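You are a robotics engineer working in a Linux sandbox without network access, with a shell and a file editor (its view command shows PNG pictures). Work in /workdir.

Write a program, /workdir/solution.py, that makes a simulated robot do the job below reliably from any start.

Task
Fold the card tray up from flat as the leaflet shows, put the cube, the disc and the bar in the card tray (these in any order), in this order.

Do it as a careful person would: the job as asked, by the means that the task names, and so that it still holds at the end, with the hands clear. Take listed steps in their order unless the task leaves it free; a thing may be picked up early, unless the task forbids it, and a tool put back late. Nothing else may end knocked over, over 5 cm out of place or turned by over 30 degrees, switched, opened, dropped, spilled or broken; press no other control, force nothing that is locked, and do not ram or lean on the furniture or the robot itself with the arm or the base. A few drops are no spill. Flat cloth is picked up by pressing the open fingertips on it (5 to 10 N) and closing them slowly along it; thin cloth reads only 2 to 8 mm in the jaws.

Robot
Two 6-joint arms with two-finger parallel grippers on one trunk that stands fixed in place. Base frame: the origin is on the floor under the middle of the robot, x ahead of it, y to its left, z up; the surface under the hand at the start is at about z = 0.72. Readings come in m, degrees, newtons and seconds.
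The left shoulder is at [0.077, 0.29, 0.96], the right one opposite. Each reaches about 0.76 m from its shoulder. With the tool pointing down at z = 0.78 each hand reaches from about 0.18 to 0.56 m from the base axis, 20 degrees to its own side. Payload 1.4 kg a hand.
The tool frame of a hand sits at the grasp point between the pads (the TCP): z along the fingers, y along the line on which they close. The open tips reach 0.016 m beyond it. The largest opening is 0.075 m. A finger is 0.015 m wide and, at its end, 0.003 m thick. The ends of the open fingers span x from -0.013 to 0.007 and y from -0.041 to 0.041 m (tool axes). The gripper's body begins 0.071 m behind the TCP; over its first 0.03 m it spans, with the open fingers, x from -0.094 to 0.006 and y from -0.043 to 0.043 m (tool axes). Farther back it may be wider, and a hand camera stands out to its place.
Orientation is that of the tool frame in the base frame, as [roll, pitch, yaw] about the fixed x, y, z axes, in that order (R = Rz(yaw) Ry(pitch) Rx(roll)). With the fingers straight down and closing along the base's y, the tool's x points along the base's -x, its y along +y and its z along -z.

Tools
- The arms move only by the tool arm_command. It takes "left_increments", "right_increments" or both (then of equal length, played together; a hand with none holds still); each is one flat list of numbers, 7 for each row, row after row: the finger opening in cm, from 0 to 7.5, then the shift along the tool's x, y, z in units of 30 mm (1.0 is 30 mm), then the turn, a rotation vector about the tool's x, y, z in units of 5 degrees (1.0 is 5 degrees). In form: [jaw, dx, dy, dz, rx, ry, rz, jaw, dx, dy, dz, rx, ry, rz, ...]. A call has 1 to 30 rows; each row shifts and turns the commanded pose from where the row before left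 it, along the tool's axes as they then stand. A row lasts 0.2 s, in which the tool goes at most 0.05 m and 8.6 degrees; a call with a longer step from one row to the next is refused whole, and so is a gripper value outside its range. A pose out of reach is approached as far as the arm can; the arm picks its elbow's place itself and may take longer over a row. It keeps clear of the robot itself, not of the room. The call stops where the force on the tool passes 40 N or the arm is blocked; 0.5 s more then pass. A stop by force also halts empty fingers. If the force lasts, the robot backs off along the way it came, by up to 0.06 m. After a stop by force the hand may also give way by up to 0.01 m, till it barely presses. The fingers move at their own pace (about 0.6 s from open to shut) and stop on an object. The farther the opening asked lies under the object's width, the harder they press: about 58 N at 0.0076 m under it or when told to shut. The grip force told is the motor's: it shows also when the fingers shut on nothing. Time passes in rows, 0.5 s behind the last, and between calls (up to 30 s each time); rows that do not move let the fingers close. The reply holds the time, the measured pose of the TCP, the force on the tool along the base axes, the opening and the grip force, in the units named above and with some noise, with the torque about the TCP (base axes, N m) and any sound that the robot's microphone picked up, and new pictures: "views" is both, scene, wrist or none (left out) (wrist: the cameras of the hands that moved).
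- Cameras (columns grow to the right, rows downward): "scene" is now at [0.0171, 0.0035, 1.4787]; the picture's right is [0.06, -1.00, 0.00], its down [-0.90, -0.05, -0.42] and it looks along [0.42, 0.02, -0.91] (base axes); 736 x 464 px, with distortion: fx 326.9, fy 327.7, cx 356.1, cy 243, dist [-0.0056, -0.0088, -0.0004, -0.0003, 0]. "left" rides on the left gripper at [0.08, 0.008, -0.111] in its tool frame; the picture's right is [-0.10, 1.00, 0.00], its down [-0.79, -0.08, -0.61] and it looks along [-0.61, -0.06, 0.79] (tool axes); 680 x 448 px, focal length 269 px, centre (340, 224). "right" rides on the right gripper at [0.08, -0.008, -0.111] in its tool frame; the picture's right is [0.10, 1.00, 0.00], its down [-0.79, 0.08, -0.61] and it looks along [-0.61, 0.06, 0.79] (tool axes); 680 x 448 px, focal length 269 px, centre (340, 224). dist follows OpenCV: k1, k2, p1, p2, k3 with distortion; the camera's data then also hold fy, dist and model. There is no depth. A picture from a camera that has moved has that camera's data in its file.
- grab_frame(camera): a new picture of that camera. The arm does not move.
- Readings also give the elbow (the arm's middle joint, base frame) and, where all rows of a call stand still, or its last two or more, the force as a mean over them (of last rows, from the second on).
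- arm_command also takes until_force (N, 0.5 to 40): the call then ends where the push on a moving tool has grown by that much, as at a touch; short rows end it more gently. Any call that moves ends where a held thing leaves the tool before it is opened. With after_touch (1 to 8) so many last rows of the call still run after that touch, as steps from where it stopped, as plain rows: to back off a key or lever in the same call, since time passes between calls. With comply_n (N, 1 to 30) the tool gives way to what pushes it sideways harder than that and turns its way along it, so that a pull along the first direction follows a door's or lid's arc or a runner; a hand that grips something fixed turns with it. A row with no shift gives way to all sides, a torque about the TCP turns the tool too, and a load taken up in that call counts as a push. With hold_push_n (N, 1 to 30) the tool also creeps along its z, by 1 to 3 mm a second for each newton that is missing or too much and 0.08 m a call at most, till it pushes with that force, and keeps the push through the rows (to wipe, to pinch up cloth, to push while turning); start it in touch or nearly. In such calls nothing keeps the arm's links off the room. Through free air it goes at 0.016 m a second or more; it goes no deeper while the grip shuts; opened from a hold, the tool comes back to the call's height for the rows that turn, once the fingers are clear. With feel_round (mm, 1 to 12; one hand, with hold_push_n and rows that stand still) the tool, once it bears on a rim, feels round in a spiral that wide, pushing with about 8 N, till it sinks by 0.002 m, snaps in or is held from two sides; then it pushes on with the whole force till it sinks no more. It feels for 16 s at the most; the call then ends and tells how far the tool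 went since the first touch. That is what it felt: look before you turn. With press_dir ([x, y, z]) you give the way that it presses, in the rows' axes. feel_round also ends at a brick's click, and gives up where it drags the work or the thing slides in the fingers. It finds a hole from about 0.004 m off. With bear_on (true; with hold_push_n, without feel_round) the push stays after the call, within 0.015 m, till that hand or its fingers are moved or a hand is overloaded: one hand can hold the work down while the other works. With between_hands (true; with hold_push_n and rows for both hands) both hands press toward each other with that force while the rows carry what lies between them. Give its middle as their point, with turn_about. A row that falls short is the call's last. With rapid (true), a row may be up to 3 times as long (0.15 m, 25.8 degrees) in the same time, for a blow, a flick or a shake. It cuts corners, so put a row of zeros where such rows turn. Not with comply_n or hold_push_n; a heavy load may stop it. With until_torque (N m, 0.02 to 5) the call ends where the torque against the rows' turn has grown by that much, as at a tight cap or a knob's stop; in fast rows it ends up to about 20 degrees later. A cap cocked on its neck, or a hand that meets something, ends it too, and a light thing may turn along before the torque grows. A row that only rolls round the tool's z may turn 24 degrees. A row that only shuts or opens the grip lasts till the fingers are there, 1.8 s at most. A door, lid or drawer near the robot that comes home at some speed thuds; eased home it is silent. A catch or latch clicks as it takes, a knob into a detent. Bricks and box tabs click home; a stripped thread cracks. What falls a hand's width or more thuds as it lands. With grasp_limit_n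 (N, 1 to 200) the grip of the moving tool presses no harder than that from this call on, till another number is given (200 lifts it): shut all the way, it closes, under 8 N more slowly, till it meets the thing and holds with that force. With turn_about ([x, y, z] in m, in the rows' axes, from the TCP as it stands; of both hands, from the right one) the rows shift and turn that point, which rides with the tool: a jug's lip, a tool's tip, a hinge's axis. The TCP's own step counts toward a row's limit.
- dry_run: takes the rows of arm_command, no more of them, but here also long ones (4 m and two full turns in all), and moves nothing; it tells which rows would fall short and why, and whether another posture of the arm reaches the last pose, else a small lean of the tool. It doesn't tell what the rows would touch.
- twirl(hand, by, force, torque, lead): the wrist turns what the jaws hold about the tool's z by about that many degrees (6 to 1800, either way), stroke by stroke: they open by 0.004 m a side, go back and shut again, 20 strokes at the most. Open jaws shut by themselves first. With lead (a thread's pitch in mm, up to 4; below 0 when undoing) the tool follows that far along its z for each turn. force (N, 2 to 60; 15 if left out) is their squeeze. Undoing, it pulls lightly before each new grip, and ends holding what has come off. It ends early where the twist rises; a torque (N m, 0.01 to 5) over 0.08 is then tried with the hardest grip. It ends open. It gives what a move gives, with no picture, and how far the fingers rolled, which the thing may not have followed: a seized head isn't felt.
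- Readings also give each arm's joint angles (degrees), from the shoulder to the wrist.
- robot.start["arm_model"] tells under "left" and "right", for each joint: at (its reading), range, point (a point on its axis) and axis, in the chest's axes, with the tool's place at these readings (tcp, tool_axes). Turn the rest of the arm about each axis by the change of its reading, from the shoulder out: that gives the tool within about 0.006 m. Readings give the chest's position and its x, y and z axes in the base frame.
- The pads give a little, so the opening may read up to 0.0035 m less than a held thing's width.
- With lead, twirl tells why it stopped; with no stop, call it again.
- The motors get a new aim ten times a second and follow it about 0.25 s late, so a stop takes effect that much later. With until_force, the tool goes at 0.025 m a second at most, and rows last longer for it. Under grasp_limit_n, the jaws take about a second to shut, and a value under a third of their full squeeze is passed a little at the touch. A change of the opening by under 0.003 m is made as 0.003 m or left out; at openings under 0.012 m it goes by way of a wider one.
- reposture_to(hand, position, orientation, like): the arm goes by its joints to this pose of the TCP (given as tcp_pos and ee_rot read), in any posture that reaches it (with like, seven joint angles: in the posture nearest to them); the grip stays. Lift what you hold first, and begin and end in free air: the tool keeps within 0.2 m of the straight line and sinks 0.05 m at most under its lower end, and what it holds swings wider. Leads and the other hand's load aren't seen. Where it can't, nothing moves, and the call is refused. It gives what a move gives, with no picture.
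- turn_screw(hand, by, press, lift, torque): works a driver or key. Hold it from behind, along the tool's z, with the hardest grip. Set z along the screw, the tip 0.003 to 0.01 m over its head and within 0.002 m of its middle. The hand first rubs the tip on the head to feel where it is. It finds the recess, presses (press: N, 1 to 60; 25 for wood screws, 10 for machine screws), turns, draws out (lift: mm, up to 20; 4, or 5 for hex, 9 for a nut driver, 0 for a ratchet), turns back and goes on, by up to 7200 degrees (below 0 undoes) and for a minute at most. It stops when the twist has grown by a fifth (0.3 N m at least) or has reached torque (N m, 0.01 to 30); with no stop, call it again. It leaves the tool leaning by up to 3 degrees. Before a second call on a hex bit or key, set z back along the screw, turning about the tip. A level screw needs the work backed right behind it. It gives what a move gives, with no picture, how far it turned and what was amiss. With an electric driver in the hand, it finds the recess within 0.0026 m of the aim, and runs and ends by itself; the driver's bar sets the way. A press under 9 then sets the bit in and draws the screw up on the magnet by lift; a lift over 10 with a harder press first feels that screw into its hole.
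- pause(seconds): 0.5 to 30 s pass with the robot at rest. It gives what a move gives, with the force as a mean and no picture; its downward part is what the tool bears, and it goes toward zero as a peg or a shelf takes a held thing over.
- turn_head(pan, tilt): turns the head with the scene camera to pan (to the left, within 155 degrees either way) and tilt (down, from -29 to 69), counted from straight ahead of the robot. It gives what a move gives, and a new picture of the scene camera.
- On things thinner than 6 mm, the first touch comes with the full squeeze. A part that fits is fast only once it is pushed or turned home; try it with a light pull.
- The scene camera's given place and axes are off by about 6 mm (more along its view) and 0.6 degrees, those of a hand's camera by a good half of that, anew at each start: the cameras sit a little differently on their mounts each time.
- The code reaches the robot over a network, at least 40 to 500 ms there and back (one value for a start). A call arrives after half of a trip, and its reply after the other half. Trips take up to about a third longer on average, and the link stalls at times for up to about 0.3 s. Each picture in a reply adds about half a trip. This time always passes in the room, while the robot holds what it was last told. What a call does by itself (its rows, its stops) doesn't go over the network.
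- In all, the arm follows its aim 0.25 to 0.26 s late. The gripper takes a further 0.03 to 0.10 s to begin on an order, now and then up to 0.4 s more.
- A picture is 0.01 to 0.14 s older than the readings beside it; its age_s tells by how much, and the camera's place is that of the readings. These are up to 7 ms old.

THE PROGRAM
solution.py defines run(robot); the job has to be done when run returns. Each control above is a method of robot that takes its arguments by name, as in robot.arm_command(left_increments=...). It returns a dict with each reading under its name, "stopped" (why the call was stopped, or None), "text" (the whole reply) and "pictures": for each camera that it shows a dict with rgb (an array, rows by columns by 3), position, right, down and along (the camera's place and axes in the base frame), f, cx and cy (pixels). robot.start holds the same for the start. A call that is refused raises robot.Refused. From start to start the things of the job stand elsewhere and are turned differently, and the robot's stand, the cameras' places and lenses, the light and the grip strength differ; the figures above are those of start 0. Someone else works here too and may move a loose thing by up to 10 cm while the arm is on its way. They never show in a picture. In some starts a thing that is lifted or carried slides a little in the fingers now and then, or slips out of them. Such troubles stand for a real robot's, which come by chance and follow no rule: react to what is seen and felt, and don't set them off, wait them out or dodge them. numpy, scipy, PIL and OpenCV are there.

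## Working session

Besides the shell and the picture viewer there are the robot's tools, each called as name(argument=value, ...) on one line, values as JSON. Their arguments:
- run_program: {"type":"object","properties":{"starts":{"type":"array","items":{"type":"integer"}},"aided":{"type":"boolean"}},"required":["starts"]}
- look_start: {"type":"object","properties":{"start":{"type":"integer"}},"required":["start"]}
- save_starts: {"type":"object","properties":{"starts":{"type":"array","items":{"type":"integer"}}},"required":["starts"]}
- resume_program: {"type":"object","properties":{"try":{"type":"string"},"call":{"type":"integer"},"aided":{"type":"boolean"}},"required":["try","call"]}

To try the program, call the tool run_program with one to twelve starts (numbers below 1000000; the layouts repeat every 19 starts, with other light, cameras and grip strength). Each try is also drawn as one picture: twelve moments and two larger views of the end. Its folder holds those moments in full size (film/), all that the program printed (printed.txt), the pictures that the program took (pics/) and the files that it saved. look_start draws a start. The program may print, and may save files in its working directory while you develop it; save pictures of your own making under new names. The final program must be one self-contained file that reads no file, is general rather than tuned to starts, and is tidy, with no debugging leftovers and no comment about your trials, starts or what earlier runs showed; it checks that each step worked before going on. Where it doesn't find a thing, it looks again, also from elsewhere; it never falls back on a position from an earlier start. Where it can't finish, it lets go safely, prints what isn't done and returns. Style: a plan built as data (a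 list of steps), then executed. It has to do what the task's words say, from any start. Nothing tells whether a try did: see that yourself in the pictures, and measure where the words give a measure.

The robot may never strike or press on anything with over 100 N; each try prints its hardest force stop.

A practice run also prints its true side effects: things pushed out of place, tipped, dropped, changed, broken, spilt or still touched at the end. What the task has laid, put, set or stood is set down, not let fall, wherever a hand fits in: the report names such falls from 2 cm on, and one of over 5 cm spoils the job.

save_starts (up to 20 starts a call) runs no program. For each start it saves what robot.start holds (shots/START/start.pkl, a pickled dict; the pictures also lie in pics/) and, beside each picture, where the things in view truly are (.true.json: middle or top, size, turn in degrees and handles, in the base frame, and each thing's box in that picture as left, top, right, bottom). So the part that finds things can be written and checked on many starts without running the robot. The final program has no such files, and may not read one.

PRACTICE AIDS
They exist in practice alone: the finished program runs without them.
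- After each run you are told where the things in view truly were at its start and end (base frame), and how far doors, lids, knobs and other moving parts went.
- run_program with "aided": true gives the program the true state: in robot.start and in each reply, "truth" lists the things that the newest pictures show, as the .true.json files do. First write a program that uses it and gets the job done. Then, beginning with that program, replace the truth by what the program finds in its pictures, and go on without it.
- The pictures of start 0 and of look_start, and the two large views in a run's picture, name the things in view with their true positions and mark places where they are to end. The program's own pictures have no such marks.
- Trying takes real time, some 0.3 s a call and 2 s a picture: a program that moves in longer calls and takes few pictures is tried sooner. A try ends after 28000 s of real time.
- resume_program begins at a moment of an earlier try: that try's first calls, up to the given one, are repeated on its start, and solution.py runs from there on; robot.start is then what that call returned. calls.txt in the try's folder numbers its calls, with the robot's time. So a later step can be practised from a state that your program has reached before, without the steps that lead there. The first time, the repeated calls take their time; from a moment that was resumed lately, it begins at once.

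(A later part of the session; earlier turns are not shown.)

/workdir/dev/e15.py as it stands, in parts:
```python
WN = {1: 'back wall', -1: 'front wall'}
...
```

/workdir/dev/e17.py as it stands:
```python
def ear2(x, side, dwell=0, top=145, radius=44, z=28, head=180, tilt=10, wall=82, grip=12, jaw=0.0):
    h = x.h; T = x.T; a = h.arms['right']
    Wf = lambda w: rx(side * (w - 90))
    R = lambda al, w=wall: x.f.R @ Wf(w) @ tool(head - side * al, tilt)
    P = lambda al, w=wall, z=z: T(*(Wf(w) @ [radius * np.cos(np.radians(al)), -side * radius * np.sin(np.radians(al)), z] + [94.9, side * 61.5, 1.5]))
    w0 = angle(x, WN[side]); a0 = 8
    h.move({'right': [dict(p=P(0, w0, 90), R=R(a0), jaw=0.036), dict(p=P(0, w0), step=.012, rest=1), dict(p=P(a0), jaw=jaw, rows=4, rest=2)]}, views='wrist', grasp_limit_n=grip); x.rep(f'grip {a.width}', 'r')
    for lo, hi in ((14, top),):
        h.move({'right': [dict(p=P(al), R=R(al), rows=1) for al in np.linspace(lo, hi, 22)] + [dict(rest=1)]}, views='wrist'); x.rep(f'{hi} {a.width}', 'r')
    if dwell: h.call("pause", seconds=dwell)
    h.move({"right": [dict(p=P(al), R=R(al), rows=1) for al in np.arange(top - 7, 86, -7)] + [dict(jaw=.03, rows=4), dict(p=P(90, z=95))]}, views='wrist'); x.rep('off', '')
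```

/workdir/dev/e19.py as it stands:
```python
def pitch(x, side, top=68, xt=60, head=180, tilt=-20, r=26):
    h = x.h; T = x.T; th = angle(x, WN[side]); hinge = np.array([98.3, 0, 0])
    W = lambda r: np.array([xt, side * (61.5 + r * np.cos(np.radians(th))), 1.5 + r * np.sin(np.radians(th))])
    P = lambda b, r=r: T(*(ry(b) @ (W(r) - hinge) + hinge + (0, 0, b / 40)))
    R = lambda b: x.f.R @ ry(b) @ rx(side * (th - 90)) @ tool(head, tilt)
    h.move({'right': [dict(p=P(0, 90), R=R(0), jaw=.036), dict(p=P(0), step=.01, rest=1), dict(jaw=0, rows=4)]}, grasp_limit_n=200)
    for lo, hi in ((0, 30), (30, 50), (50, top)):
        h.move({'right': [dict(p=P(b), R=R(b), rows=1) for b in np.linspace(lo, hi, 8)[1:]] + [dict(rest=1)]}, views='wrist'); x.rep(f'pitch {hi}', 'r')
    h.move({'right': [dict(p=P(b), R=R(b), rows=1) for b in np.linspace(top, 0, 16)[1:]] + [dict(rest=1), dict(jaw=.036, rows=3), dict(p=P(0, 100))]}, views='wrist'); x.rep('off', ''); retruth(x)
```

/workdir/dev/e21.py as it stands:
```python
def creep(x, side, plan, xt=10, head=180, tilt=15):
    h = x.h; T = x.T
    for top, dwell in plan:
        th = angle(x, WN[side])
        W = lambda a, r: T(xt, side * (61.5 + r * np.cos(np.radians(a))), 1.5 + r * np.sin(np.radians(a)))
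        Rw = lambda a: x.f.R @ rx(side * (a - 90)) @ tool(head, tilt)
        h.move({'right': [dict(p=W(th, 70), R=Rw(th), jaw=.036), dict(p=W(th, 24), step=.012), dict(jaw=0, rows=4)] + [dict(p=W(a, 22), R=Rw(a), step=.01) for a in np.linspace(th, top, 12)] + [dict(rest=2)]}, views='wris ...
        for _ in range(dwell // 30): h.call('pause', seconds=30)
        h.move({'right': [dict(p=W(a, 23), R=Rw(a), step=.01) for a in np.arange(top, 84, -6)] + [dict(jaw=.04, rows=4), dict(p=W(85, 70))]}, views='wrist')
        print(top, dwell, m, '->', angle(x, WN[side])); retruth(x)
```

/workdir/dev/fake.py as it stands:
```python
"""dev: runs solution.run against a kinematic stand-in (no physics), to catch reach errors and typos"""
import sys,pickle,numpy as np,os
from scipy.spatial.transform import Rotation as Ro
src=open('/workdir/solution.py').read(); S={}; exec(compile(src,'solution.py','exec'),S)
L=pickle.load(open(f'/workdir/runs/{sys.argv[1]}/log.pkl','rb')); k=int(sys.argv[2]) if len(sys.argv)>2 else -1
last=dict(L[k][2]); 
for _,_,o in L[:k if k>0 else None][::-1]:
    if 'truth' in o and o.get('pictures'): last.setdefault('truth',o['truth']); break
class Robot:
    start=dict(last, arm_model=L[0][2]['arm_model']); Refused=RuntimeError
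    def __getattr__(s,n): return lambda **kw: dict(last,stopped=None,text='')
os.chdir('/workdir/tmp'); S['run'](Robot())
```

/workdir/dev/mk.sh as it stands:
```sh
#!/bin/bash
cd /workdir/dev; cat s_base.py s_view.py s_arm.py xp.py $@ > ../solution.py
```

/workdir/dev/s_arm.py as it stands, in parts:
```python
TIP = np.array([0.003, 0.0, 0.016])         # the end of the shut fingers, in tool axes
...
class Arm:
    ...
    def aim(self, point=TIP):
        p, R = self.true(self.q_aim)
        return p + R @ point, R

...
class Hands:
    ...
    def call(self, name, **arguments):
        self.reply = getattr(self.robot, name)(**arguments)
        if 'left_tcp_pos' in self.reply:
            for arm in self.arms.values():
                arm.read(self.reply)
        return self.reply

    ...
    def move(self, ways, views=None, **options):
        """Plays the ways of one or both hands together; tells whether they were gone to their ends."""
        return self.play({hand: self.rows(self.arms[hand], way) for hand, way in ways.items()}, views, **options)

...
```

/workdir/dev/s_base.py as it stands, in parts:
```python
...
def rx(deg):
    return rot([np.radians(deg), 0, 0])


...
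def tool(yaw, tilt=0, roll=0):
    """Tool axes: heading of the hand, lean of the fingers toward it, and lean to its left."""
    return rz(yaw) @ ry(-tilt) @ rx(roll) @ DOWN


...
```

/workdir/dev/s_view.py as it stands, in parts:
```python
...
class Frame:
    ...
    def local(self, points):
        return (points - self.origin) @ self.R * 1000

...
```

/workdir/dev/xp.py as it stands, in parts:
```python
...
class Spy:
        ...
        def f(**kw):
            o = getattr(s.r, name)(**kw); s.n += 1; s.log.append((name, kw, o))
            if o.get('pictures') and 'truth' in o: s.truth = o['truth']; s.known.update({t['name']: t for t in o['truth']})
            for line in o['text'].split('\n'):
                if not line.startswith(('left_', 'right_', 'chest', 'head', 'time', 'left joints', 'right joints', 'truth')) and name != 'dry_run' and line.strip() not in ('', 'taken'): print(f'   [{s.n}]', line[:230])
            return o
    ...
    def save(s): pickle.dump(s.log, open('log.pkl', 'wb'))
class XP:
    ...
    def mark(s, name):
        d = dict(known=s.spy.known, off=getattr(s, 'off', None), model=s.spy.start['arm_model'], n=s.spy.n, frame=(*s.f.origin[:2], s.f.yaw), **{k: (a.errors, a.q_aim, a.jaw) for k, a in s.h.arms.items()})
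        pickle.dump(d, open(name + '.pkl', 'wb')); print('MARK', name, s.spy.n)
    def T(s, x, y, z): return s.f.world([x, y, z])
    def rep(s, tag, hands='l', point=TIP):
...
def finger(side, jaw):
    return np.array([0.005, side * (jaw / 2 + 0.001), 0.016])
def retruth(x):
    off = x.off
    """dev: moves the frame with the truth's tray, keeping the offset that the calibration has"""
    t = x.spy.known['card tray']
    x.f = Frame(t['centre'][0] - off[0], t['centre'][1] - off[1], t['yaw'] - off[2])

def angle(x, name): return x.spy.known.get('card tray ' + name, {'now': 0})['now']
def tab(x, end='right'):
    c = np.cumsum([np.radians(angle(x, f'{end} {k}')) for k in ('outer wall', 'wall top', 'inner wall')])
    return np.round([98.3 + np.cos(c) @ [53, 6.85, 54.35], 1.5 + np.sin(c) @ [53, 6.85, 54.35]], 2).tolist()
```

resume_program(try="040_start10", call=89, aided=true)

```text
start 10: the program ran to its end; ended at 496 s after 14 calls; force stops 0; side effects: none; picture: runs/051_start10/film.png
truly, at the start (base frame, m): card tray middle [0.384, -0.102, 0.721], turned -132.0 degrees; cube middle [0.686, -0.085, 0.736], turned 31.0 degrees; card tray inside top [0.387, -0.105, 0.723], turned -132.0 degrees; disc middle [0.667, 0.176, 0.73], turned -100.0 degrees; bar middle [0.578, 0.119, 0.729], turned -167.0 degrees; card tray left front ear middle [0.402, 0.047, 0.721], turned to 0.0 degrees (shut 90.0, open 0.0); card tray right outer wall middle [0.3, -0.195, 0.721], turned to 0.0 degrees (shut 90.0, open 0.0); card tray right front ear middle [0.238, -0.134, 0.721], turned to 0.0 degrees (shut 90.0, open 0.0); card tray right wall top middle [0.28, -0.217, 0.721], turned to 0.0 degrees (shut 90.0, open 0.0); card tray right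 inner wall middle [0.261, -0.239, 0.721], turned to 0.0 degrees (shut 90.0, open 0.0); card tray front wall middle [0.319, -0.043, 0.721], turned to 0.0 degrees (shut 90.0, open 0.0); card tray right back ear middle [0.367, -0.251, 0.721], turned to 0.0 degrees (shut 90.0, open 0.0); card tray back wall middle [0.45, -0.161, 0.721], turned to 0.0 degrees (shut 90.0, open 0.0); card tray left outer wall middle [0.468, -0.009, 0.721], turned to 0.0 degrees (shut 90.0, open 0.0); card tray left wall top middle [0.488, 0.013, 0.721], turned to 0.0 degrees (shut 90.0, open 0.0); card tray left inner wall middle [0.508, 0.035, 0.721], turned to 0.0 degrees (shut 90.0, open 0.0)
truly, at the end (base frame, m): card tray middle [0.411, -0.126, 0.721], turned -105.0 degrees; cube middle [0.686, -0.085, 0.736], turned 31.0 degrees; card tray inside top [0.415, -0.127, 0.723], turned -105.0 degrees; disc middle [0.667, 0.176, 0.73], turned -100.0 degrees; card tray left outer wall middle [0.444, -0.006, 0.722], turned to 0.2 degrees (shut 90.0, open 0.0); card tray right wall top middle [0.386, -0.218, 0.775], turned to 76.0 degrees (shut 90.0, open 0.0); card tray front wall middle [0.351, -0.11, 0.748], turned to 86.9 degrees (shut 90.0, open 0.0); card tray back wall middle [0.473, -0.143, 0.748], turned to 83.8 degrees (shut 90.0, open 0.0); card tray left back ear middle [0.506, -0.025, 0.747], turned to -1.0 degrees (shut 90.0, open 0.0); card tray left front ear middle [0.377, 0.009, 0.746], turned to -12.2 degrees (shut 90.0, open 0.0); card tray right inner wall middle [0.387, -0.214, 0.75], turned to 103.0 degrees (shut 90.0, open 0.0); card tray left wall top middle [0.452, 0.023, 0.722], turned to 0.5 degrees (shut 90.0, open 0.0); card tray right outer wall middle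 [0.385, -0.221, 0.748], turned to 89.6 degrees (shut 90.0, open 0.0); card tray right front ear middle [0.352, -0.209, 0.748], turned to 89.5 degrees (shut 90.0, open 0.0); card tray right back ear middle [0.422, -0.228, 0.75], turned to 89.5 degrees (shut 90.0, open 0.0); card tray left inner wall middle [0.46, 0.052, 0.722], turned to -0.0 degrees (shut 90.0, open 0.0)
truly, parts that move: card tray left front ear turns from 90 (shut) to 0 (open) degrees: 0 at the start, -12.3 to 0 on the way, -12.2 at the end; card tray right outer wall turns from 90 (shut) to 0 (open) degrees: 0 at the start, 0 to 90 on the way, 89.6 at the end; card tray right front ear turns from 90 (shut) to 0 (open) degrees: 0 at the start, 0 to 89.6 on the way, 89.5 at the end; card tray right wall top turns from 90 (shut) to 0 (open) degrees: 0 at the start, 0 to 76.5 on the way, 76 at the end; card tray right inner wall turns from 90 (shut) to 0 (open) degrees: 0 at the start, 0 to 109.4 on the way, 103 at the end; card tray front wall turns from 90 (shut) to 0 (open) degrees: 0 at the start, 0 to 87.7 on the way, 86.9 at the end; card tray right back ear turns from 90 (shut) to 0 (open) degrees: 0 at the start, 0 to 89.6 on the way, 89.5 at the end; card tray back wall turns from 90 (shut) to 0 (open) degrees: 0 at the start, 0 to 83.8 on the way, 83.8 at the end
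F [ 0.1 -0.7  2.9] | bw=84 fw=88 lfe=-12 rbe=90 rfe=90 riw=109 row=90 rwt=69 tray [-0.3  1.   1. ] 0 0
 92 wait [90.66, 2.6] 0.0098 5.7: r aim [89.1 -7.  11.6] at [89.1 -6.7 14.1] F [-0.2 -0.1  3.2] | bw=84 fw=88 lfe=-12 rbe=90 rfe=90 riw=109 row=90 rwt=69 tray [-0.3  1.   1. ] 0 0
 93 open [90.75, 2.6] 0.014 0.1: r aim [87.  -7.  11.6] at [86.6 -7.5 13.2] F [ 1.8 -4.   2.1] | bw=84 fw=88 lfe=-12 rbe=90 rfe=90 riw=109 row=90 rwt=69 tray [-0.3  1.   1. ] 0 0
   [94] stopped in row 9 (right hand): the held thing left the tool; the commanded pose is now the measured one
 94 shut 0.0092 [90.56, 2.58] 0.0129 0.0: r aim [88.  -7.3 12.6] at [88.  -7.3 12.6] F [-0.3 -0.2 -0.7] | bw=84 fw=87 lfe=-12 rbe=90 rfe=90 riw=109 row=90 rwt=70 tray [0.7 1.2 1. ] 0 0
 95 wait [91.77, 1.91] 0.0095 1.2: r aim [89.7 -7.3 12.6] at [89.6 -7.2 12.7] F [ 0.2 -1.   1.1] | bw=84 fw=87 lfe=-12 rbe=90 rfe=90 riw=105 row=90 rwt=75 tray [0.7 1.2 2. ] 0 0
 96 open [90.72, 1.91] 0.0136 0.1: r aim [87.7 -7.3 12.6] at [87.5 -7.2 12.7] F [-0.5 -0.5 -1.1] | bw=84 fw=87 lfe=-12 rbe=90 rfe=90 riw=103 row=90 rwt=76 tray [0.7 1.2 1. ] 0 0
   [97] stopped in row 3 (right hand): the held thing left the tool; the commanded pose is now the measured one
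 97 shut 0.0087 [92.02, 1.75] 0.0084 54.3: r aim [90.3 -7.3 12.7] at [90.3 -7.3 12.7] F [0.2 0.3 0. ] | bw=84 fw=87 lfe=-12 rbe=90 rfe=90 riw=104 row=90 rwt=76 tray [0.7 1.2 2. ] 0 0
 98 wait [91.93, 1.76] 0.0084 53.9: r aim [90.3 -7.3 12.7] at [90.3 -7.3 12.7] F [-0.9 -0.8 -0.3] | bw=84 fw=87 lfe=-12 rbe=90 rfe=90 riw=104 row=90 rwt=76 tray [0.7 1.2 2. ] 0 0
 99 open [90.7, 1.86] 0.0136 0.0: r aim [87.7 -7.3 12.7] at [87.6 -7.2 12.7] F [0.  0.  0.4] | bw=84 fw=87 lfe=-12 rbe=90 rfe=90 riw=103 row=90 rwt=76 tray [0.7 1.2 1. ] 0 0
100 shut 0.008 [91.93, 1.8] 0.0088 32.3: r aim [90.1 -7.3 12.7] at [90.  -7.2 12.8] F [ 0.6 -1.1  0.2] | bw=84 fw=87 lfe=-12 rbe=90 rfe=90 riw=104 row=90 rwt=76 tray [0.4 2.2 2. ] 0 0
101 wait [91.93, 1.8] 0.0088 32.3: r aim [90.1 -7.3 12.7] at [90.  -7.2 12.8] F [-0.1 -0.9 -1. ] | bw=84 fw=87 lfe=-12 rbe=90 rfe=90 riw=104 row=90 rwt=76 tray [0.4 2.2 2. ] 0 0
102 open [90.71, 1.87] 0.0136 0.0: r aim [87.7 -7.3 12.7] at [87.5 -7.2 12.8] F [ 0.  -0.1 -0.6] | bw=84 fw=87 lfe=-12 rbe=90 rfe=90 riw=103 row=90 rwt=76 tray [0.7 1.2 1. ] 0 0
103 off [90.71, 1.87] 0.0347 0.0: r aim [ 76.6  -6.9 109.6] at [ 76.5  -6.1 108.6] F [-0.4 -0.  -3.6] | bw=84 fw=87 lfe=-12 rbe=90 rfe=90 riw=103 row=90 rwt=76 tray [0.7 1.2 1. ] 0 0
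MARK end1 103
```

```bash
cd /workdir/dev
cat > r.py <<'EOF'
def run(robot):
    x = XP(robot, '/workdir/runs/051_start10/end1.pkl'); h = x.h; T = x.T; a = h.arms['right']
    try:
        R = x.f.R @ tool(90, 12); pt = np.array([0.005, 0, 0.016])
        h.move({'right': [dict(p=T(93, -3, 80), R=R, jaw=0, point=pt, rest=3), dict(p=T(93, -3, 64), step=.005, rest=2)]}, views='wrist'); x.rep(f'over {tab(x)}', 'r', pt)
        for z in (54, 50, 46, 42, 38):
            h.move({'right': [dict(p=T(93, -3, z), point=pt, step=.003, rest=1)]}, views='wrist'); x.rep(f'z {z} {tab(x)}', 'r', pt)
            if a.force[2] > 30: break
        h.move({'right': [dict(p=T(93, -3, 100), point=pt, step=.01, rest=1)]}, views='wrist'); x.rep(f'off {tab(x)}', 'r', pt)
        x.mark('pressed')
    except Trouble as e: print(e)
    finally:
        x.spy.save()
EOF
./mk.sh e15.py e16.py e17.py e18.py e19.py e20.py e21.py e22.py r.py;python fake.py 051_start10 | tail -1; head -5 ../runs/051_start10/printed.txt | cut -c1-200
```

```text
MARK pressed 110
 90 down [88.94, 2.64] 0.0353 0.1: r aim [76.3 -7.  11.6] at [74.9 -7.2 14.1] F [-0.5 -0.3  3.1] | bw=84 fw=88 lfe=-12 rbe=90 rfe=90 riw=107 row=90 rwt=70 tray [0.7 1.2 1. ] 0 0
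 91 shut 0.0097 [90.66, 2.59] 0.0101 5.5: r aim [88.9 -7.  11.6] at [88.9 -6.7 14.1] F [ 0.1 -0.7  2.9] | bw=84 fw=88 lfe=-12 rbe=90 rfe=90 riw=109 row=90 rwt=69 tray [-0.3  1.   1. ] 0 0
 92 wait [90.66, 2.6] 0.0098 5.7: r aim [89.1 -7.  11.6] at [89.1 -6.7 14.1] F [-0.2 -0.1  3.2] | bw=84 fw=88 lfe=-12 rbe=90 rfe=90 riw=109 row=90 rwt=69 tray [-0.3  1.   1. ] 0 0
 93 open [90.75, 2.6] 0.014 0.1: r aim [87.  -7.  11.6] at [86.6 -7.5 13.2] F [ 1.8 -4.   2.1] | bw=84 fw=88 lfe=-12 rbe=90 rfe=90 riw=109 row=90 rwt=69 tray [-0.3  1.   1. ] 0 0
   [94] stopped in row 9 (right hand): the held thing left the tool; the commanded pose is now the measured one
```

resume_program(try="051_start10", call=103, aided=true)

```text
start 10: the program ran to its end; ended at 509 s after 7 calls; force stops 0; side effects: none; picture: runs/052_start10/film.png
truly, at the start (base frame, m): card tray middle [0.384, -0.102, 0.721], turned -132.0 degrees; cube middle [0.686, -0.085, 0.736], turned 31.0 degrees; card tray inside top [0.387, -0.105, 0.723], turned -132.0 degrees; disc middle [0.667, 0.176, 0.73], turned -100.0 degrees; bar middle [0.578, 0.119, 0.729], turned -167.0 degrees; card tray left front ear middle [0.402, 0.047, 0.721], turned to 0.0 degrees (shut 90.0, open 0.0); card tray right outer wall middle [0.3, -0.195, 0.721], turned to 0.0 degrees (shut 90.0, open 0.0); card tray right front ear middle [0.238, -0.134, 0.721], turned to 0.0 degrees (shut 90.0, open 0.0); card tray right wall top middle [0.28, -0.217, 0.721], turned to 0.0 degrees (shut 90.0, open 0.0); card tray right inner wall middle [0.261, -0.239, 0.721], turned to 0.0 degrees (shut 90.0, open 0.0); card tray front wall middle [0.319, -0.043, 0.721], turned to 0.0 degrees (shut 90.0, open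 0.0); card tray right back ear middle [0.367, -0.251, 0.721], turned to 0.0 degrees (shut 90.0, open 0.0); card tray back wall middle [0.45, -0.161, 0.721], turned to 0.0 degrees (shut 90.0, open 0.0); card tray left outer wall middle [0.468, -0.009, 0.721], turned to 0.0 degrees (shut 90.0, open 0.0); card tray left wall top middle [0.488, 0.013, 0.721], turned to 0.0 degrees (shut 90.0, open 0.0); card tray left inner wall middle [0.508, 0.035, 0.721], turned to 0.0 degrees (shut 90.0, open 0.0)
truly, at the end (base frame, m): card tray middle [0.411, -0.126, 0.721], turned -105.0 degrees; cube middle [0.686, -0.085, 0.736], turned 31.0 degrees; card tray inside top [0.415, -0.127, 0.723], turned -105.0 degrees; disc middle [0.667, 0.176, 0.73], turned -100.0 degrees; card tray right wall top middle [0.386, -0.218, 0.774], turned to 92.8 degrees (shut 90.0, open 0.0); card tray left outer wall middle [0.444, -0.006, 0.722], turned to 0.2 degrees (shut 90.0, open 0.0); card tray front wall middle [0.351, -0.11, 0.748], turned to 88.0 degrees (shut 90.0, open 0.0); card tray right inner wall middle [0.387, -0.214, 0.748], turned to 86.4 degrees (shut 90.0, open 0.0); card tray right outer wall middle [0.386, -0.221, 0.748], turned to 89.5 degrees (shut 90.0, open 0.0); card tray back wall middle [0.472, -0.143, 0.748], turned to 87.9 degrees (shut 90.0, open 0.0); card tray left back ear middle [0.504, -0.025, 0.747], turned to -1.0 degrees (shut 90.0, open 0.0); card tray left front ear middle [0.378, 0.009, 0.747], turned to -12.2 degrees (shut 90.0, open 0.0); card tray right front ear middle [0.352, -0.209, 0.748], turned to 89.5 degrees (shut 90.0, open 0.0); card tray left wall top middle [0.452, 0.023, 0.722], turned to 0.5 degrees (shut 90.0, open 0.0); card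 tray right back ear middle [0.42, -0.227, 0.748], turned to 89.5 degrees (shut 90.0, open 0.0); card tray left inner wall middle [0.46, 0.052, 0.722], turned to -0.0 degrees (shut 90.0, open 0.0)
truly, parts that move: card tray left front ear turns from 90 (shut) to 0 (open) degrees: 0 at the start, -12.3 to 0 on the way, -12.2 at the end; card tray right outer wall turns from 90 (shut) to 0 (open) degrees: 0 at the start, 0 to 90.5 on the way, 89.5 at the end; card tray right front ear turns from 90 (shut) to 0 (open) degrees: 0 at the start, 0 to 90 on the way, 89.5 at the end; card tray right wall top turns from 90 (shut) to 0 (open) degrees: 0 at the start, 0 to 94.1 on the way, 92.8 at the end; card tray right inner wall turns from 90 (shut) to 0 (open) degrees: 0 at the start, 0 to 109.4 on the way, 86.4 at the end; card tray front wall turns from 90 (shut) to 0 (open) degrees: 0 at the start, 0 to 88 on the way, 88 at the end; card tray right back ear turns from 90 (shut) to 0 (open) degrees: 0 at the start, 0 to 90 on the way, 89.5 at the end; card tray back wall turns from 90 (shut) to 0 (open) degrees: 0 at the start, 0 to 87.9 on the way, 87.9 at the end
104 over [90.71, 1.87]: r aim [93. -3. 64.] at [92.  -2.4 66. ] F [-0.2 -0.4  2.9] | bw=84 fw=87 lfe=-12 rbe=90 rfe=90 riw=103 row=90 rwt=76 tray [0.7 1.2 1. ] 0 0
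105 z 54 [90.72, 1.54]: r aim [93. -3. 54.] at [93.6 -3.8 56. ] F [0.7 0.9 5. ] | bw=84 fw=87 lfe=-12 rbe=90 rfe=90 riw=100 row=90 rwt=79 tray [0.7 1.2 1. ] 0 0
   [106] heard: click, click
106 z 50 [90.69, 1.26]: r aim [93. -3. 50.] at [93.2 -3.9 54.6] F [ 2.  -0.6 12.5] | bw=87 fw=88 lfe=-12 rbe=90 rfe=90 riw=98 row=90 rwt=81 tray [0.7 1.2 1. ] 0 0
107 z 46 [91.95, -0.23]: r aim [93. -3. 46.] at [93.2 -4.  52.9] F [ 0.9 -0.5 19. ] | bw=88 fw=88 lfe=-12 rbe=90 rfe=90 riw=88 row=90 rwt=93 tray [0.7 1.2 1. ] 0 0
108 z 42 [91.86, -0.38]: r aim [93. -3. 42.] at [93.3 -4.3 51.6] F [ 1.  -1.8 27.7] | bw=88 fw=88 lfe=-12 rbe=90 rfe=90 riw=86 row=90 rwt=94 tray [0.7 1.2 1. ] 0 0
109 z 38 [91.96, -0.39]: r aim [93. -3. 38.] at [94.5 -8.  47.4] F [ 0.3 -1.1 31.3] | bw=88 fw=88 lfe=-12 rbe=90 rfe=90 riw=86 row=90 rwt=94 tray [0.7 1.2 1. ] 0 0
110 off [90.68, -0.11]: r aim [ 93.  -3. 100.] at [92.9 -3.8 98.5] F [-1.   1.3 -3. ] | bw=88 fw=88 lfe=-12 rbe=90 rfe=90 riw=86 row=90 rwt=93 tray [0.7 1.2 1. ] 0 0
MARK pressed 110
```

```bash
cd /workdir
cut -c1-220 runs/026_start10/printed.txt; tail -14 runs/026_start10/solution.py; python dev/map1.py
```

```text
 19 shut 0.0668 14.1: r aim [ 10.   48.8 -19. ] at [14.  48.8 -2.3] F [-2.9  1.4 28.7]
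 20 roll 14 0.0651 15.5: r aim [ 10.   46.6 -18.7] at [15.  48.6 -3.4] F [-2.3 -1.8 30.8] | bw=23 tray [0.2 4.3 1. ] 0 0
 21 off: | bw=5 tray [-0.5  3.6  1. ] 0 0
 23 shut 0.0672 11.6: r aim [ 10.   48.6 -16.9] at [13.4 49.4 -1.4] F [ 0.4 -0.7 27.2]
 24 roll 32 0.05 0.0: r aim [ 10.   52.8 -11. ] at [12.1 58.5  0.4] F [ 0.2 -4.1 15.7] | bw=19 tray [0.1 1.4 2. ] 0 0
 25 off: | bw=19 tray [-0.1 -2.8  1. ] 0 0
 27 shut 0.063 10.6: r aim [ 10.   49.4 -13.9] at [12.3 49.8 -0.6] F [ 0.6 -0.4 22.4]
 28 roll 55 0.0315 7.1: r aim [10.  55.5  2.7] at [10.6 61.5 15.3] F [0.8 0.5 6.7] | bw=89 row=1 tray [1.6 2.8 1. ] 2 0
 29 off: | bw=43 tray [ 3.  -9.4  1. ] 3 0
 30 grip: r aim [10.  73.5 22.3] at [11.  70.4 26.5] F [0.6 3.7 3.2] | bw=58 tray [-1.5 -7.7  1. ] 0 0
 31 up 138: r aim [10.  45.9 15.6] at [ 8.4 45.2 20.5] F [-1.1 -1.4  7.3] | bw=138 lbe=-4 rbe=-4 tray [-3.6  6.1  1. ] 1 0
 32 open: | bw=74 lbe=-1 rbe=-1 rfe=1 row=1 tray [-2.9  6.7  1. ] -1 0
 34 shut 0.0655 15.9: r aim [ 10.  -49.4 -16.3] at [ 14.1 -46.7  -1.3] F [ 1.  -4.9 28.7]
 35 roll 14 0.064 15.1: r aim [ 10.  -47.2 -15.9] at [ 14.9 -47.2  -1.9] F [ 0.4 -0.2 29.5] | bw=74 fw=24 lbe=-1 rbe=-1 rfe=1 row=1 tray [-0.6  0.8  1. ] 0 0
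 36 off: | bw=73 fw=6 lbe=-1 rbe=-1 rfe=1 row=1 tray [-0.6  0.8  1. ] 0 0
 38 shut 0.0672 11.5: r aim [ 10.  -48.5 -14.5] at [ 13.9 -45.2  -1.1] F [-0.2 -5.  27.6]
 39 roll 32 0.0462 0.1: r aim [ 10.  -54.4  -7.6] at [ 11.9 -59.3   2. ] F [-2.8  3.2 13. ] | bw=73 fw=19 lbe=-1 rbe=-1 rfe=1 tray [1.1 4.9 4. ] 0 2
 40 off: | bw=73 fw=19 lbe=-1 rbe=-1 rfe=1 tray [2.3 9.7 1. ] -1 0
 42 shut 0.0689 10.1: r aim [ 10.  -46.6 -11.7] at [ 13.3 -45.6  -0.3] F [-1.4 -5.1 25.4]
 43 roll 55 0.035 8.2: r aim [ 10.  -53.3   5.7] at [ 11.5 -58.1  15.8] F [ 4.6 -3.5  6.2] | bw=73 fw=65 lbe=-1 rbe=-1 rfe=1 tray [2.  8.4 1. ] -2 0
 44 off: | bw=73 fw=31 lbe=-1 rbe=-1 rfe=1 tray [2.1 9.8 1. ] -2 0
 45 grip: r aim [ 10.  -73.5  22.3] at [ 10.5 -69.4  25.5] F [-1.5 -3.7  1.5] | bw=72 fw=57 lbe=-1 low=1 rbe=-1 rfe=1 tray [-1.8  9.3  1. ] -1 0
 46 up 138: r aim [ 10.  -45.9  15.6] at [  7.5 -45.5  20.4] F [ 1.2 -2.2  5.8] | bw=72 fw=138 lbe=-1 lfe=-3 rbe=-1 rfe=-3 tray [-7.3 -5.4  1. ] -2 0
 47 open: | bw=72 fw=73 lbe=-1 lfe=-1 rbe=-1 rfe=-1 tray [-3.1 -7.   1. ] 0 0
MARK walls 47
    h.move({hand: [dict(p=p - 0.05 * R[:, 2], R=R, jaw=.036), dict(p=p, step=.01, rest=1), dict(p=W(first, 24), jaw=0, rows=4, rest=2)]}, views='wrist', grasp_limit_n=200); x.rep('grip', k)
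    h.move({hand: [dict(p=W(a, 21), R=Rw(a), step=.01) for a in np.linspace(first, top, 16)] + [dict(rest=2)]}, views='wrist'); x.rep(f'up {top}', k)
    if dwell: h.call('pause', seconds=dwell)
    h.move({hand: [dict(p=W(a, 23), R=Rw(a), step=.01) for a in np.arange(top, 84, -6)] + [dict(jaw=.04, rows=4), dict(p=W(85, 70))]}, views='wrist'); x.rep('open', '')
    retruth(x)
def run(robot):
    x = XP(robot, '/workdir/runs/014_start10/cal.pkl'); h = x.h; T = x.T; x.off = np.array([0.0053, 0.0005, 0])
    try:
        for side in (1, -1):
            for top, grip, force in ((14, 18, 28), (32, 15, 25), (55, 15, 22)): pry(x, side, top, grip, force)
            erect(x, side)
        x.mark('walls')
    finally:
        x.spy.save()Traceback (most recent call last):
  File "/workdir/dev/map1.py", line 1, in <module>
    exec(open('s_base.py').read()+open('s_view.py').read())
         ~~~~^^^^^^^^^^^^^
FileNotFoundError: [Errno 2] No such file or directory: 's_base.py'
```

View /workdir/tmp/a.png

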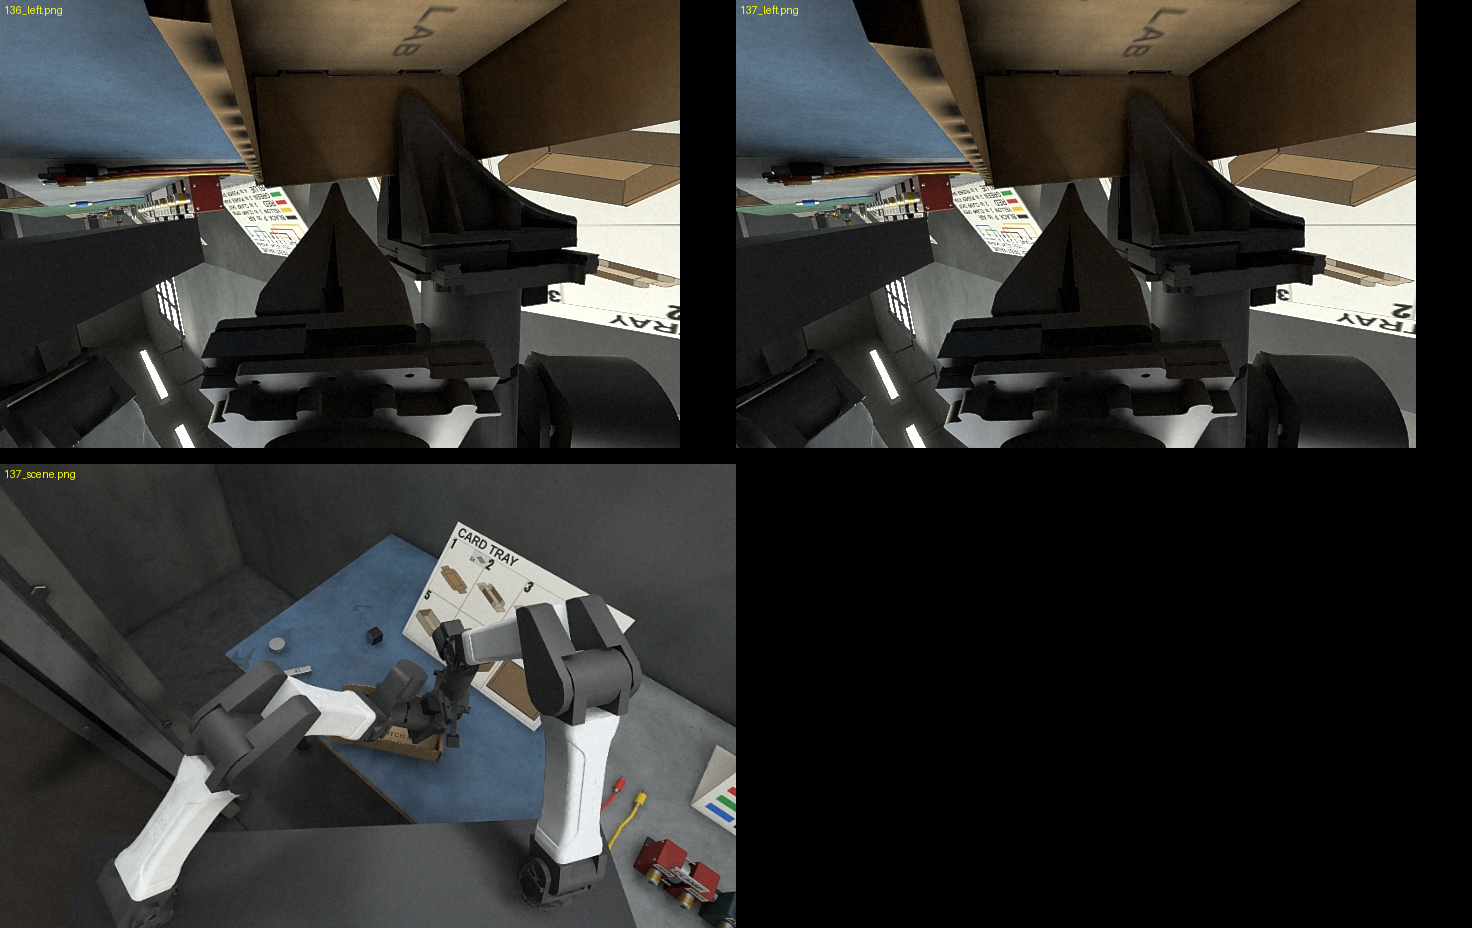

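```bash
cd /workdir/dev; python map1.py && echo ok
```

```text
ok
```

View /workdir/tmp/a.png

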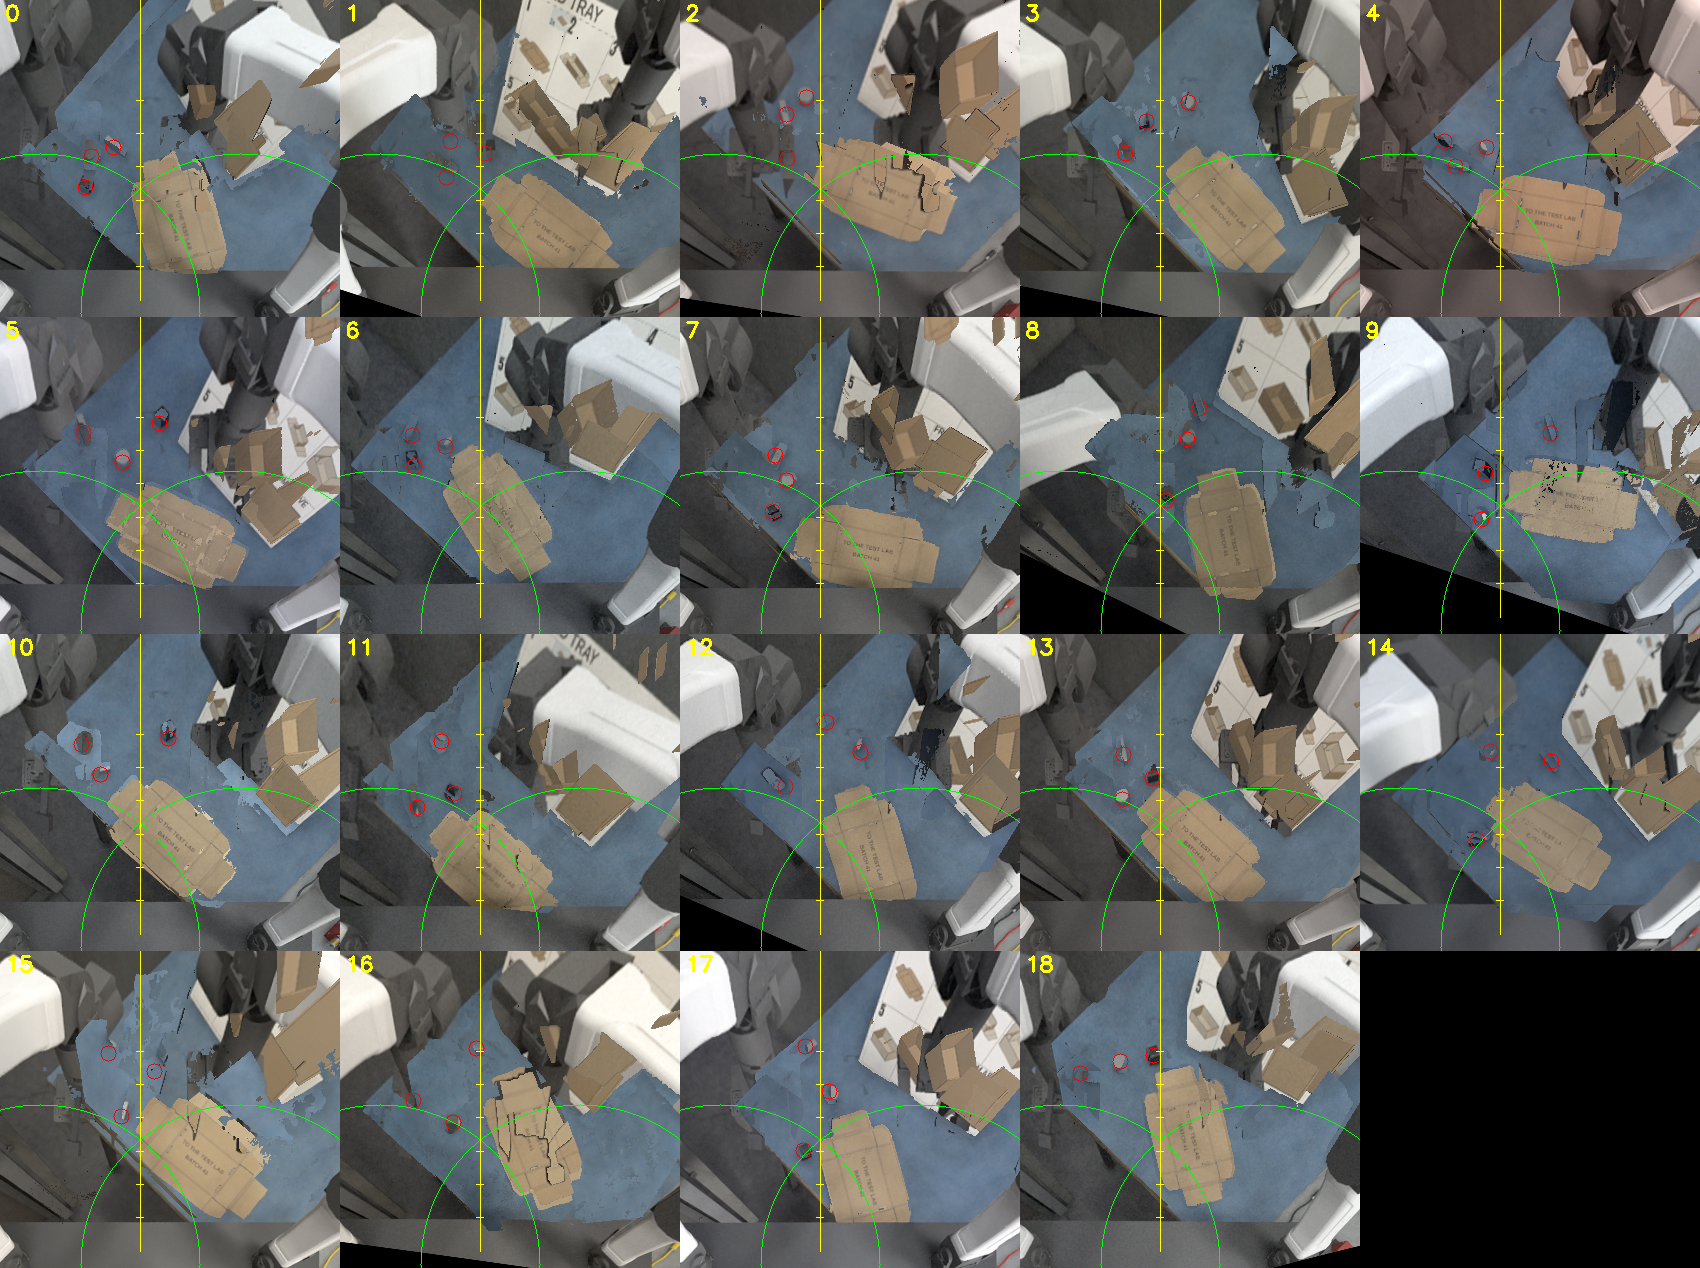

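```bash
cd /workdir/dev; cat > e23.py <<'EOF'
cosd, sind = lambda d: np.cos(np.radians(d)), lambda d: np.sin(np.radians(d))
def lean_on(x, hand, at, pt, force):
    h = x.h; a = h.arms[hand]; T = x.T; z = -4
    h.move({hand: [dict(p=T(*at, 9), step=.012, rest=2, point=pt), dict(p=T(*at, z), step=.003, rest=1)]})
    z -= (force - a.force[2]) / 1.4
    h.move({hand: [dict(p=T(*at, z), point=pt, step=.004)]})
    return z
def pry2(x, side, top, grip, force, xt=10, head=180, tilt=5, hand='right', dwell=0):
    h = x.h; a = h.arms[hand]; k = hand[0]; T = x.T; s = side if head == 180 else -side
    th = angle(x, WN[side]); edge = 61.5 + 53.4 * cosd(th) + 1.5 * sind(th)
    Rf = lambda r: x.f.R @ rx(side * r) @ tool(head, tilt)
    y = edge + 5 - 74; pt = finger(s, .074)
    h.move({hand: [dict(p=T(xt, side * y, 30 + 53 * sind(th)), R=Rf(-3), jaw=.074, point=pt)]})
    z = lean_on(x, hand, (xt, side * y), pt, force)
    h.move({hand: [dict(jaw=0, rows=3, rest=3)]}, grasp_limit_n=grip)
    w0 = a.width * 1000; pt = finger(s, w0 / 1000); y = x.f.local(a.aim(pt)[0])[1] * side - 3; x.rep(f'shut {w0} {h.reply[hand + "_grip_force"]}', k, pt)
    c = w0 - 53.4 * cosd(th); ths = np.arange(th, 130); E = np.array([c + 53.4 * cosd(ths), 53.4 * sind(ths)])
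    h0 = E[:, 0] @ [sind(3), cosd(3)]; dist = np.hypot(*E); rolls = np.degrees(np.arctan2(E[1], E[0]) - np.arcsin(np.clip(h0 / dist, -1, 1))); jaws = np.sqrt(np.maximum(dist ** 2 - h0 ** 2, 0))
    n = rolls.argmax() + 1
    for lo, hi in zip([-3] + top, top):
        h.move({hand: [dict(p=T(xt, side * y, z), point=finger(s, np.interp(r, rolls[:n], jaws[:n]) / 1000), R=Rf(r), rows=1) for r in np.linspace(lo, hi, int((hi - lo) / 2.5) + 1)[1:]] + [dict(rest=1)]}, views='wrist')
        x.rep(f'roll {hi} want {np.interp(hi, rolls[:n], ths[:n]):.0f} {np.interp(hi, rolls[:n], jaws[:n]):.1f}: {a.width} {h.reply[hand + "_grip_force"]}', k, finger(s, a.width))
    if dwell: h.call('pause', seconds=dwell)
    pt = finger(s, .074)
    h.move({hand: [dict(p=T(xt, side * y, 0), point=pt, jaw=0.074, rows=3, rest=1), dict(p=T(xt, side * y, 15)), dict(p=T(xt, side * y, 70), R=Rf(0))]}, views='wrist', grasp_limit_n=200); retruth(x); x.rep('off', '')
def erect2(x, side, top=125, xt=10, head=180, tilt=10, lean=33, hand='right'):
    h = x.h; a = h.arms[hand]; k = hand[0]; T = x.T; th = angle(x, WN[side]); s = side if head == 180 else -side
    W = lambda a, r: T(xt, side * (61.5 + r * cosd(a)), 1.5 + r * sind(a))
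    Rw = lambda a: x.f.R @ rx(side * (a - 90)) @ tool(head, tilt)
    first = max(th, 90 - lean); R = Rw(first); jaw = .04; pt = finger(-s, jaw)
    ey, ez = 61.5 + 53.4 * cosd(th) + 1.5 * sind(th), 53.4 * sind(th)
    z = max(3, ez - 26); p = T(xt, side * (ey + 7 - (ez - z) / np.tan(np.radians(first))), z)
    h.move({hand: [dict(p=p - 0.05 * R[:, 2], R=R, jaw=jaw, point=pt), dict(p=p, step=.01, rest=1)]}, views='wrist'); x.rep('under', k, pt)
    h.move({hand: [dict(p=W(first, 24), point=TIP, jaw=0, rows=4, rest=2)]}, views='wrist', grasp_limit_n=200); x.rep(f'grip {a.width}', k)
    h.move({hand: [dict(p=W(a, 21), R=Rw(a), step=.01) for a in np.linspace(first, top, 14)] + [dict(rest=2)]}, views='wrist'); x.rep(f'up {top}', k)
    h.move({hand: [dict(p=W(a, 23), R=Rw(a), step=.01) for a in np.arange(top, 79, -6)] + [dict(jaw=.04, rows=4), dict(p=W(80, 70))]}, views='wrist'); retruth(x); x.rep('open', '')
def crease(x, side, xt=10, head=180, tilt=10, roll=25, top=150, hand='right', force=22, dwell=30):
    h = x.h; a = h.arms[hand]; k = hand[0]; T = x.T; s = side if head == 180 else -side
    th = angle(x, WN[side]); edge = 61.5 + 53.4 * cosd(th) + 1.5 * sind(th)
    Rf = lambda r: x.f.R @ rx(side * r) @ tool(head, tilt)
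    y = max(edge + 6 - 74, 5); pt = finger(s, .074)
    h.move({hand: [dict(p=T(xt, side * y, 75), R=Rf(0), jaw=.074, point=pt)]})
    z = lean_on(x, hand, (xt, side * y), pt, force); x.rep('lean', k, pt)
    last = (61.5 - y) * sind(top + 5) / sind(top + 5 - roll); print(y, last)
    leg = lambda r, j, **o: dict(p=T(xt, side * y, z), R=Rf(r), jaw=j / 1000, point=finger(s, j / 1000), rows=1)
    js = np.linspace(74, last, 13); rs = np.interp(js, [48, 70], [roll, 0])
    for i in (0, 4, 8):
        h.move({hand: [leg(r, j) for r, j in zip(rs[i + 1:i + 5], js[i + 1:i + 5])] + [dict(rest=2)]}, views='wrist', grasp_limit_n=200); x.rep(f'j {js[i + 4]:.0f} {a.width} {h.reply[hand + "_grip_force"]}', k, finger(s, a.width))
    if dwell: h.call('pause', seconds=dwell)
    h.move({hand: [leg(r, j) for r, j in zip(rs[::-2], js[::-2])] + [dict(p=T(xt, side * y, 8), step=.008), dict(p=T(xt, side * y, 75))]}, views='wrist'); retruth(x); x.rep('off', '')
EOF
cat > r.py <<'EOF'
def run(robot):
    x = XP(robot, '/workdir/runs/014_start10/cal.pkl'); h = x.h; T = x.T; x.off = np.array([0.0053, 0.0005, 0])
    try:
        for side in (1,):
            pry2(x, side, [14, 22, 30], 16, 30); pry2(x, side, [15, 24, 33], 12, 30); x.mark('pried')
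            erect2(x, side); x.mark('erect'); crease(x, side)
        x.mark('walls')
    except Trouble as e: print(e)
    finally:
        x.spy.save()
EOF
./mk.sh e15.py e23.py r.py;python fake.py 014_start10 17 | tail -1
```

```text
MARK walls 45
```

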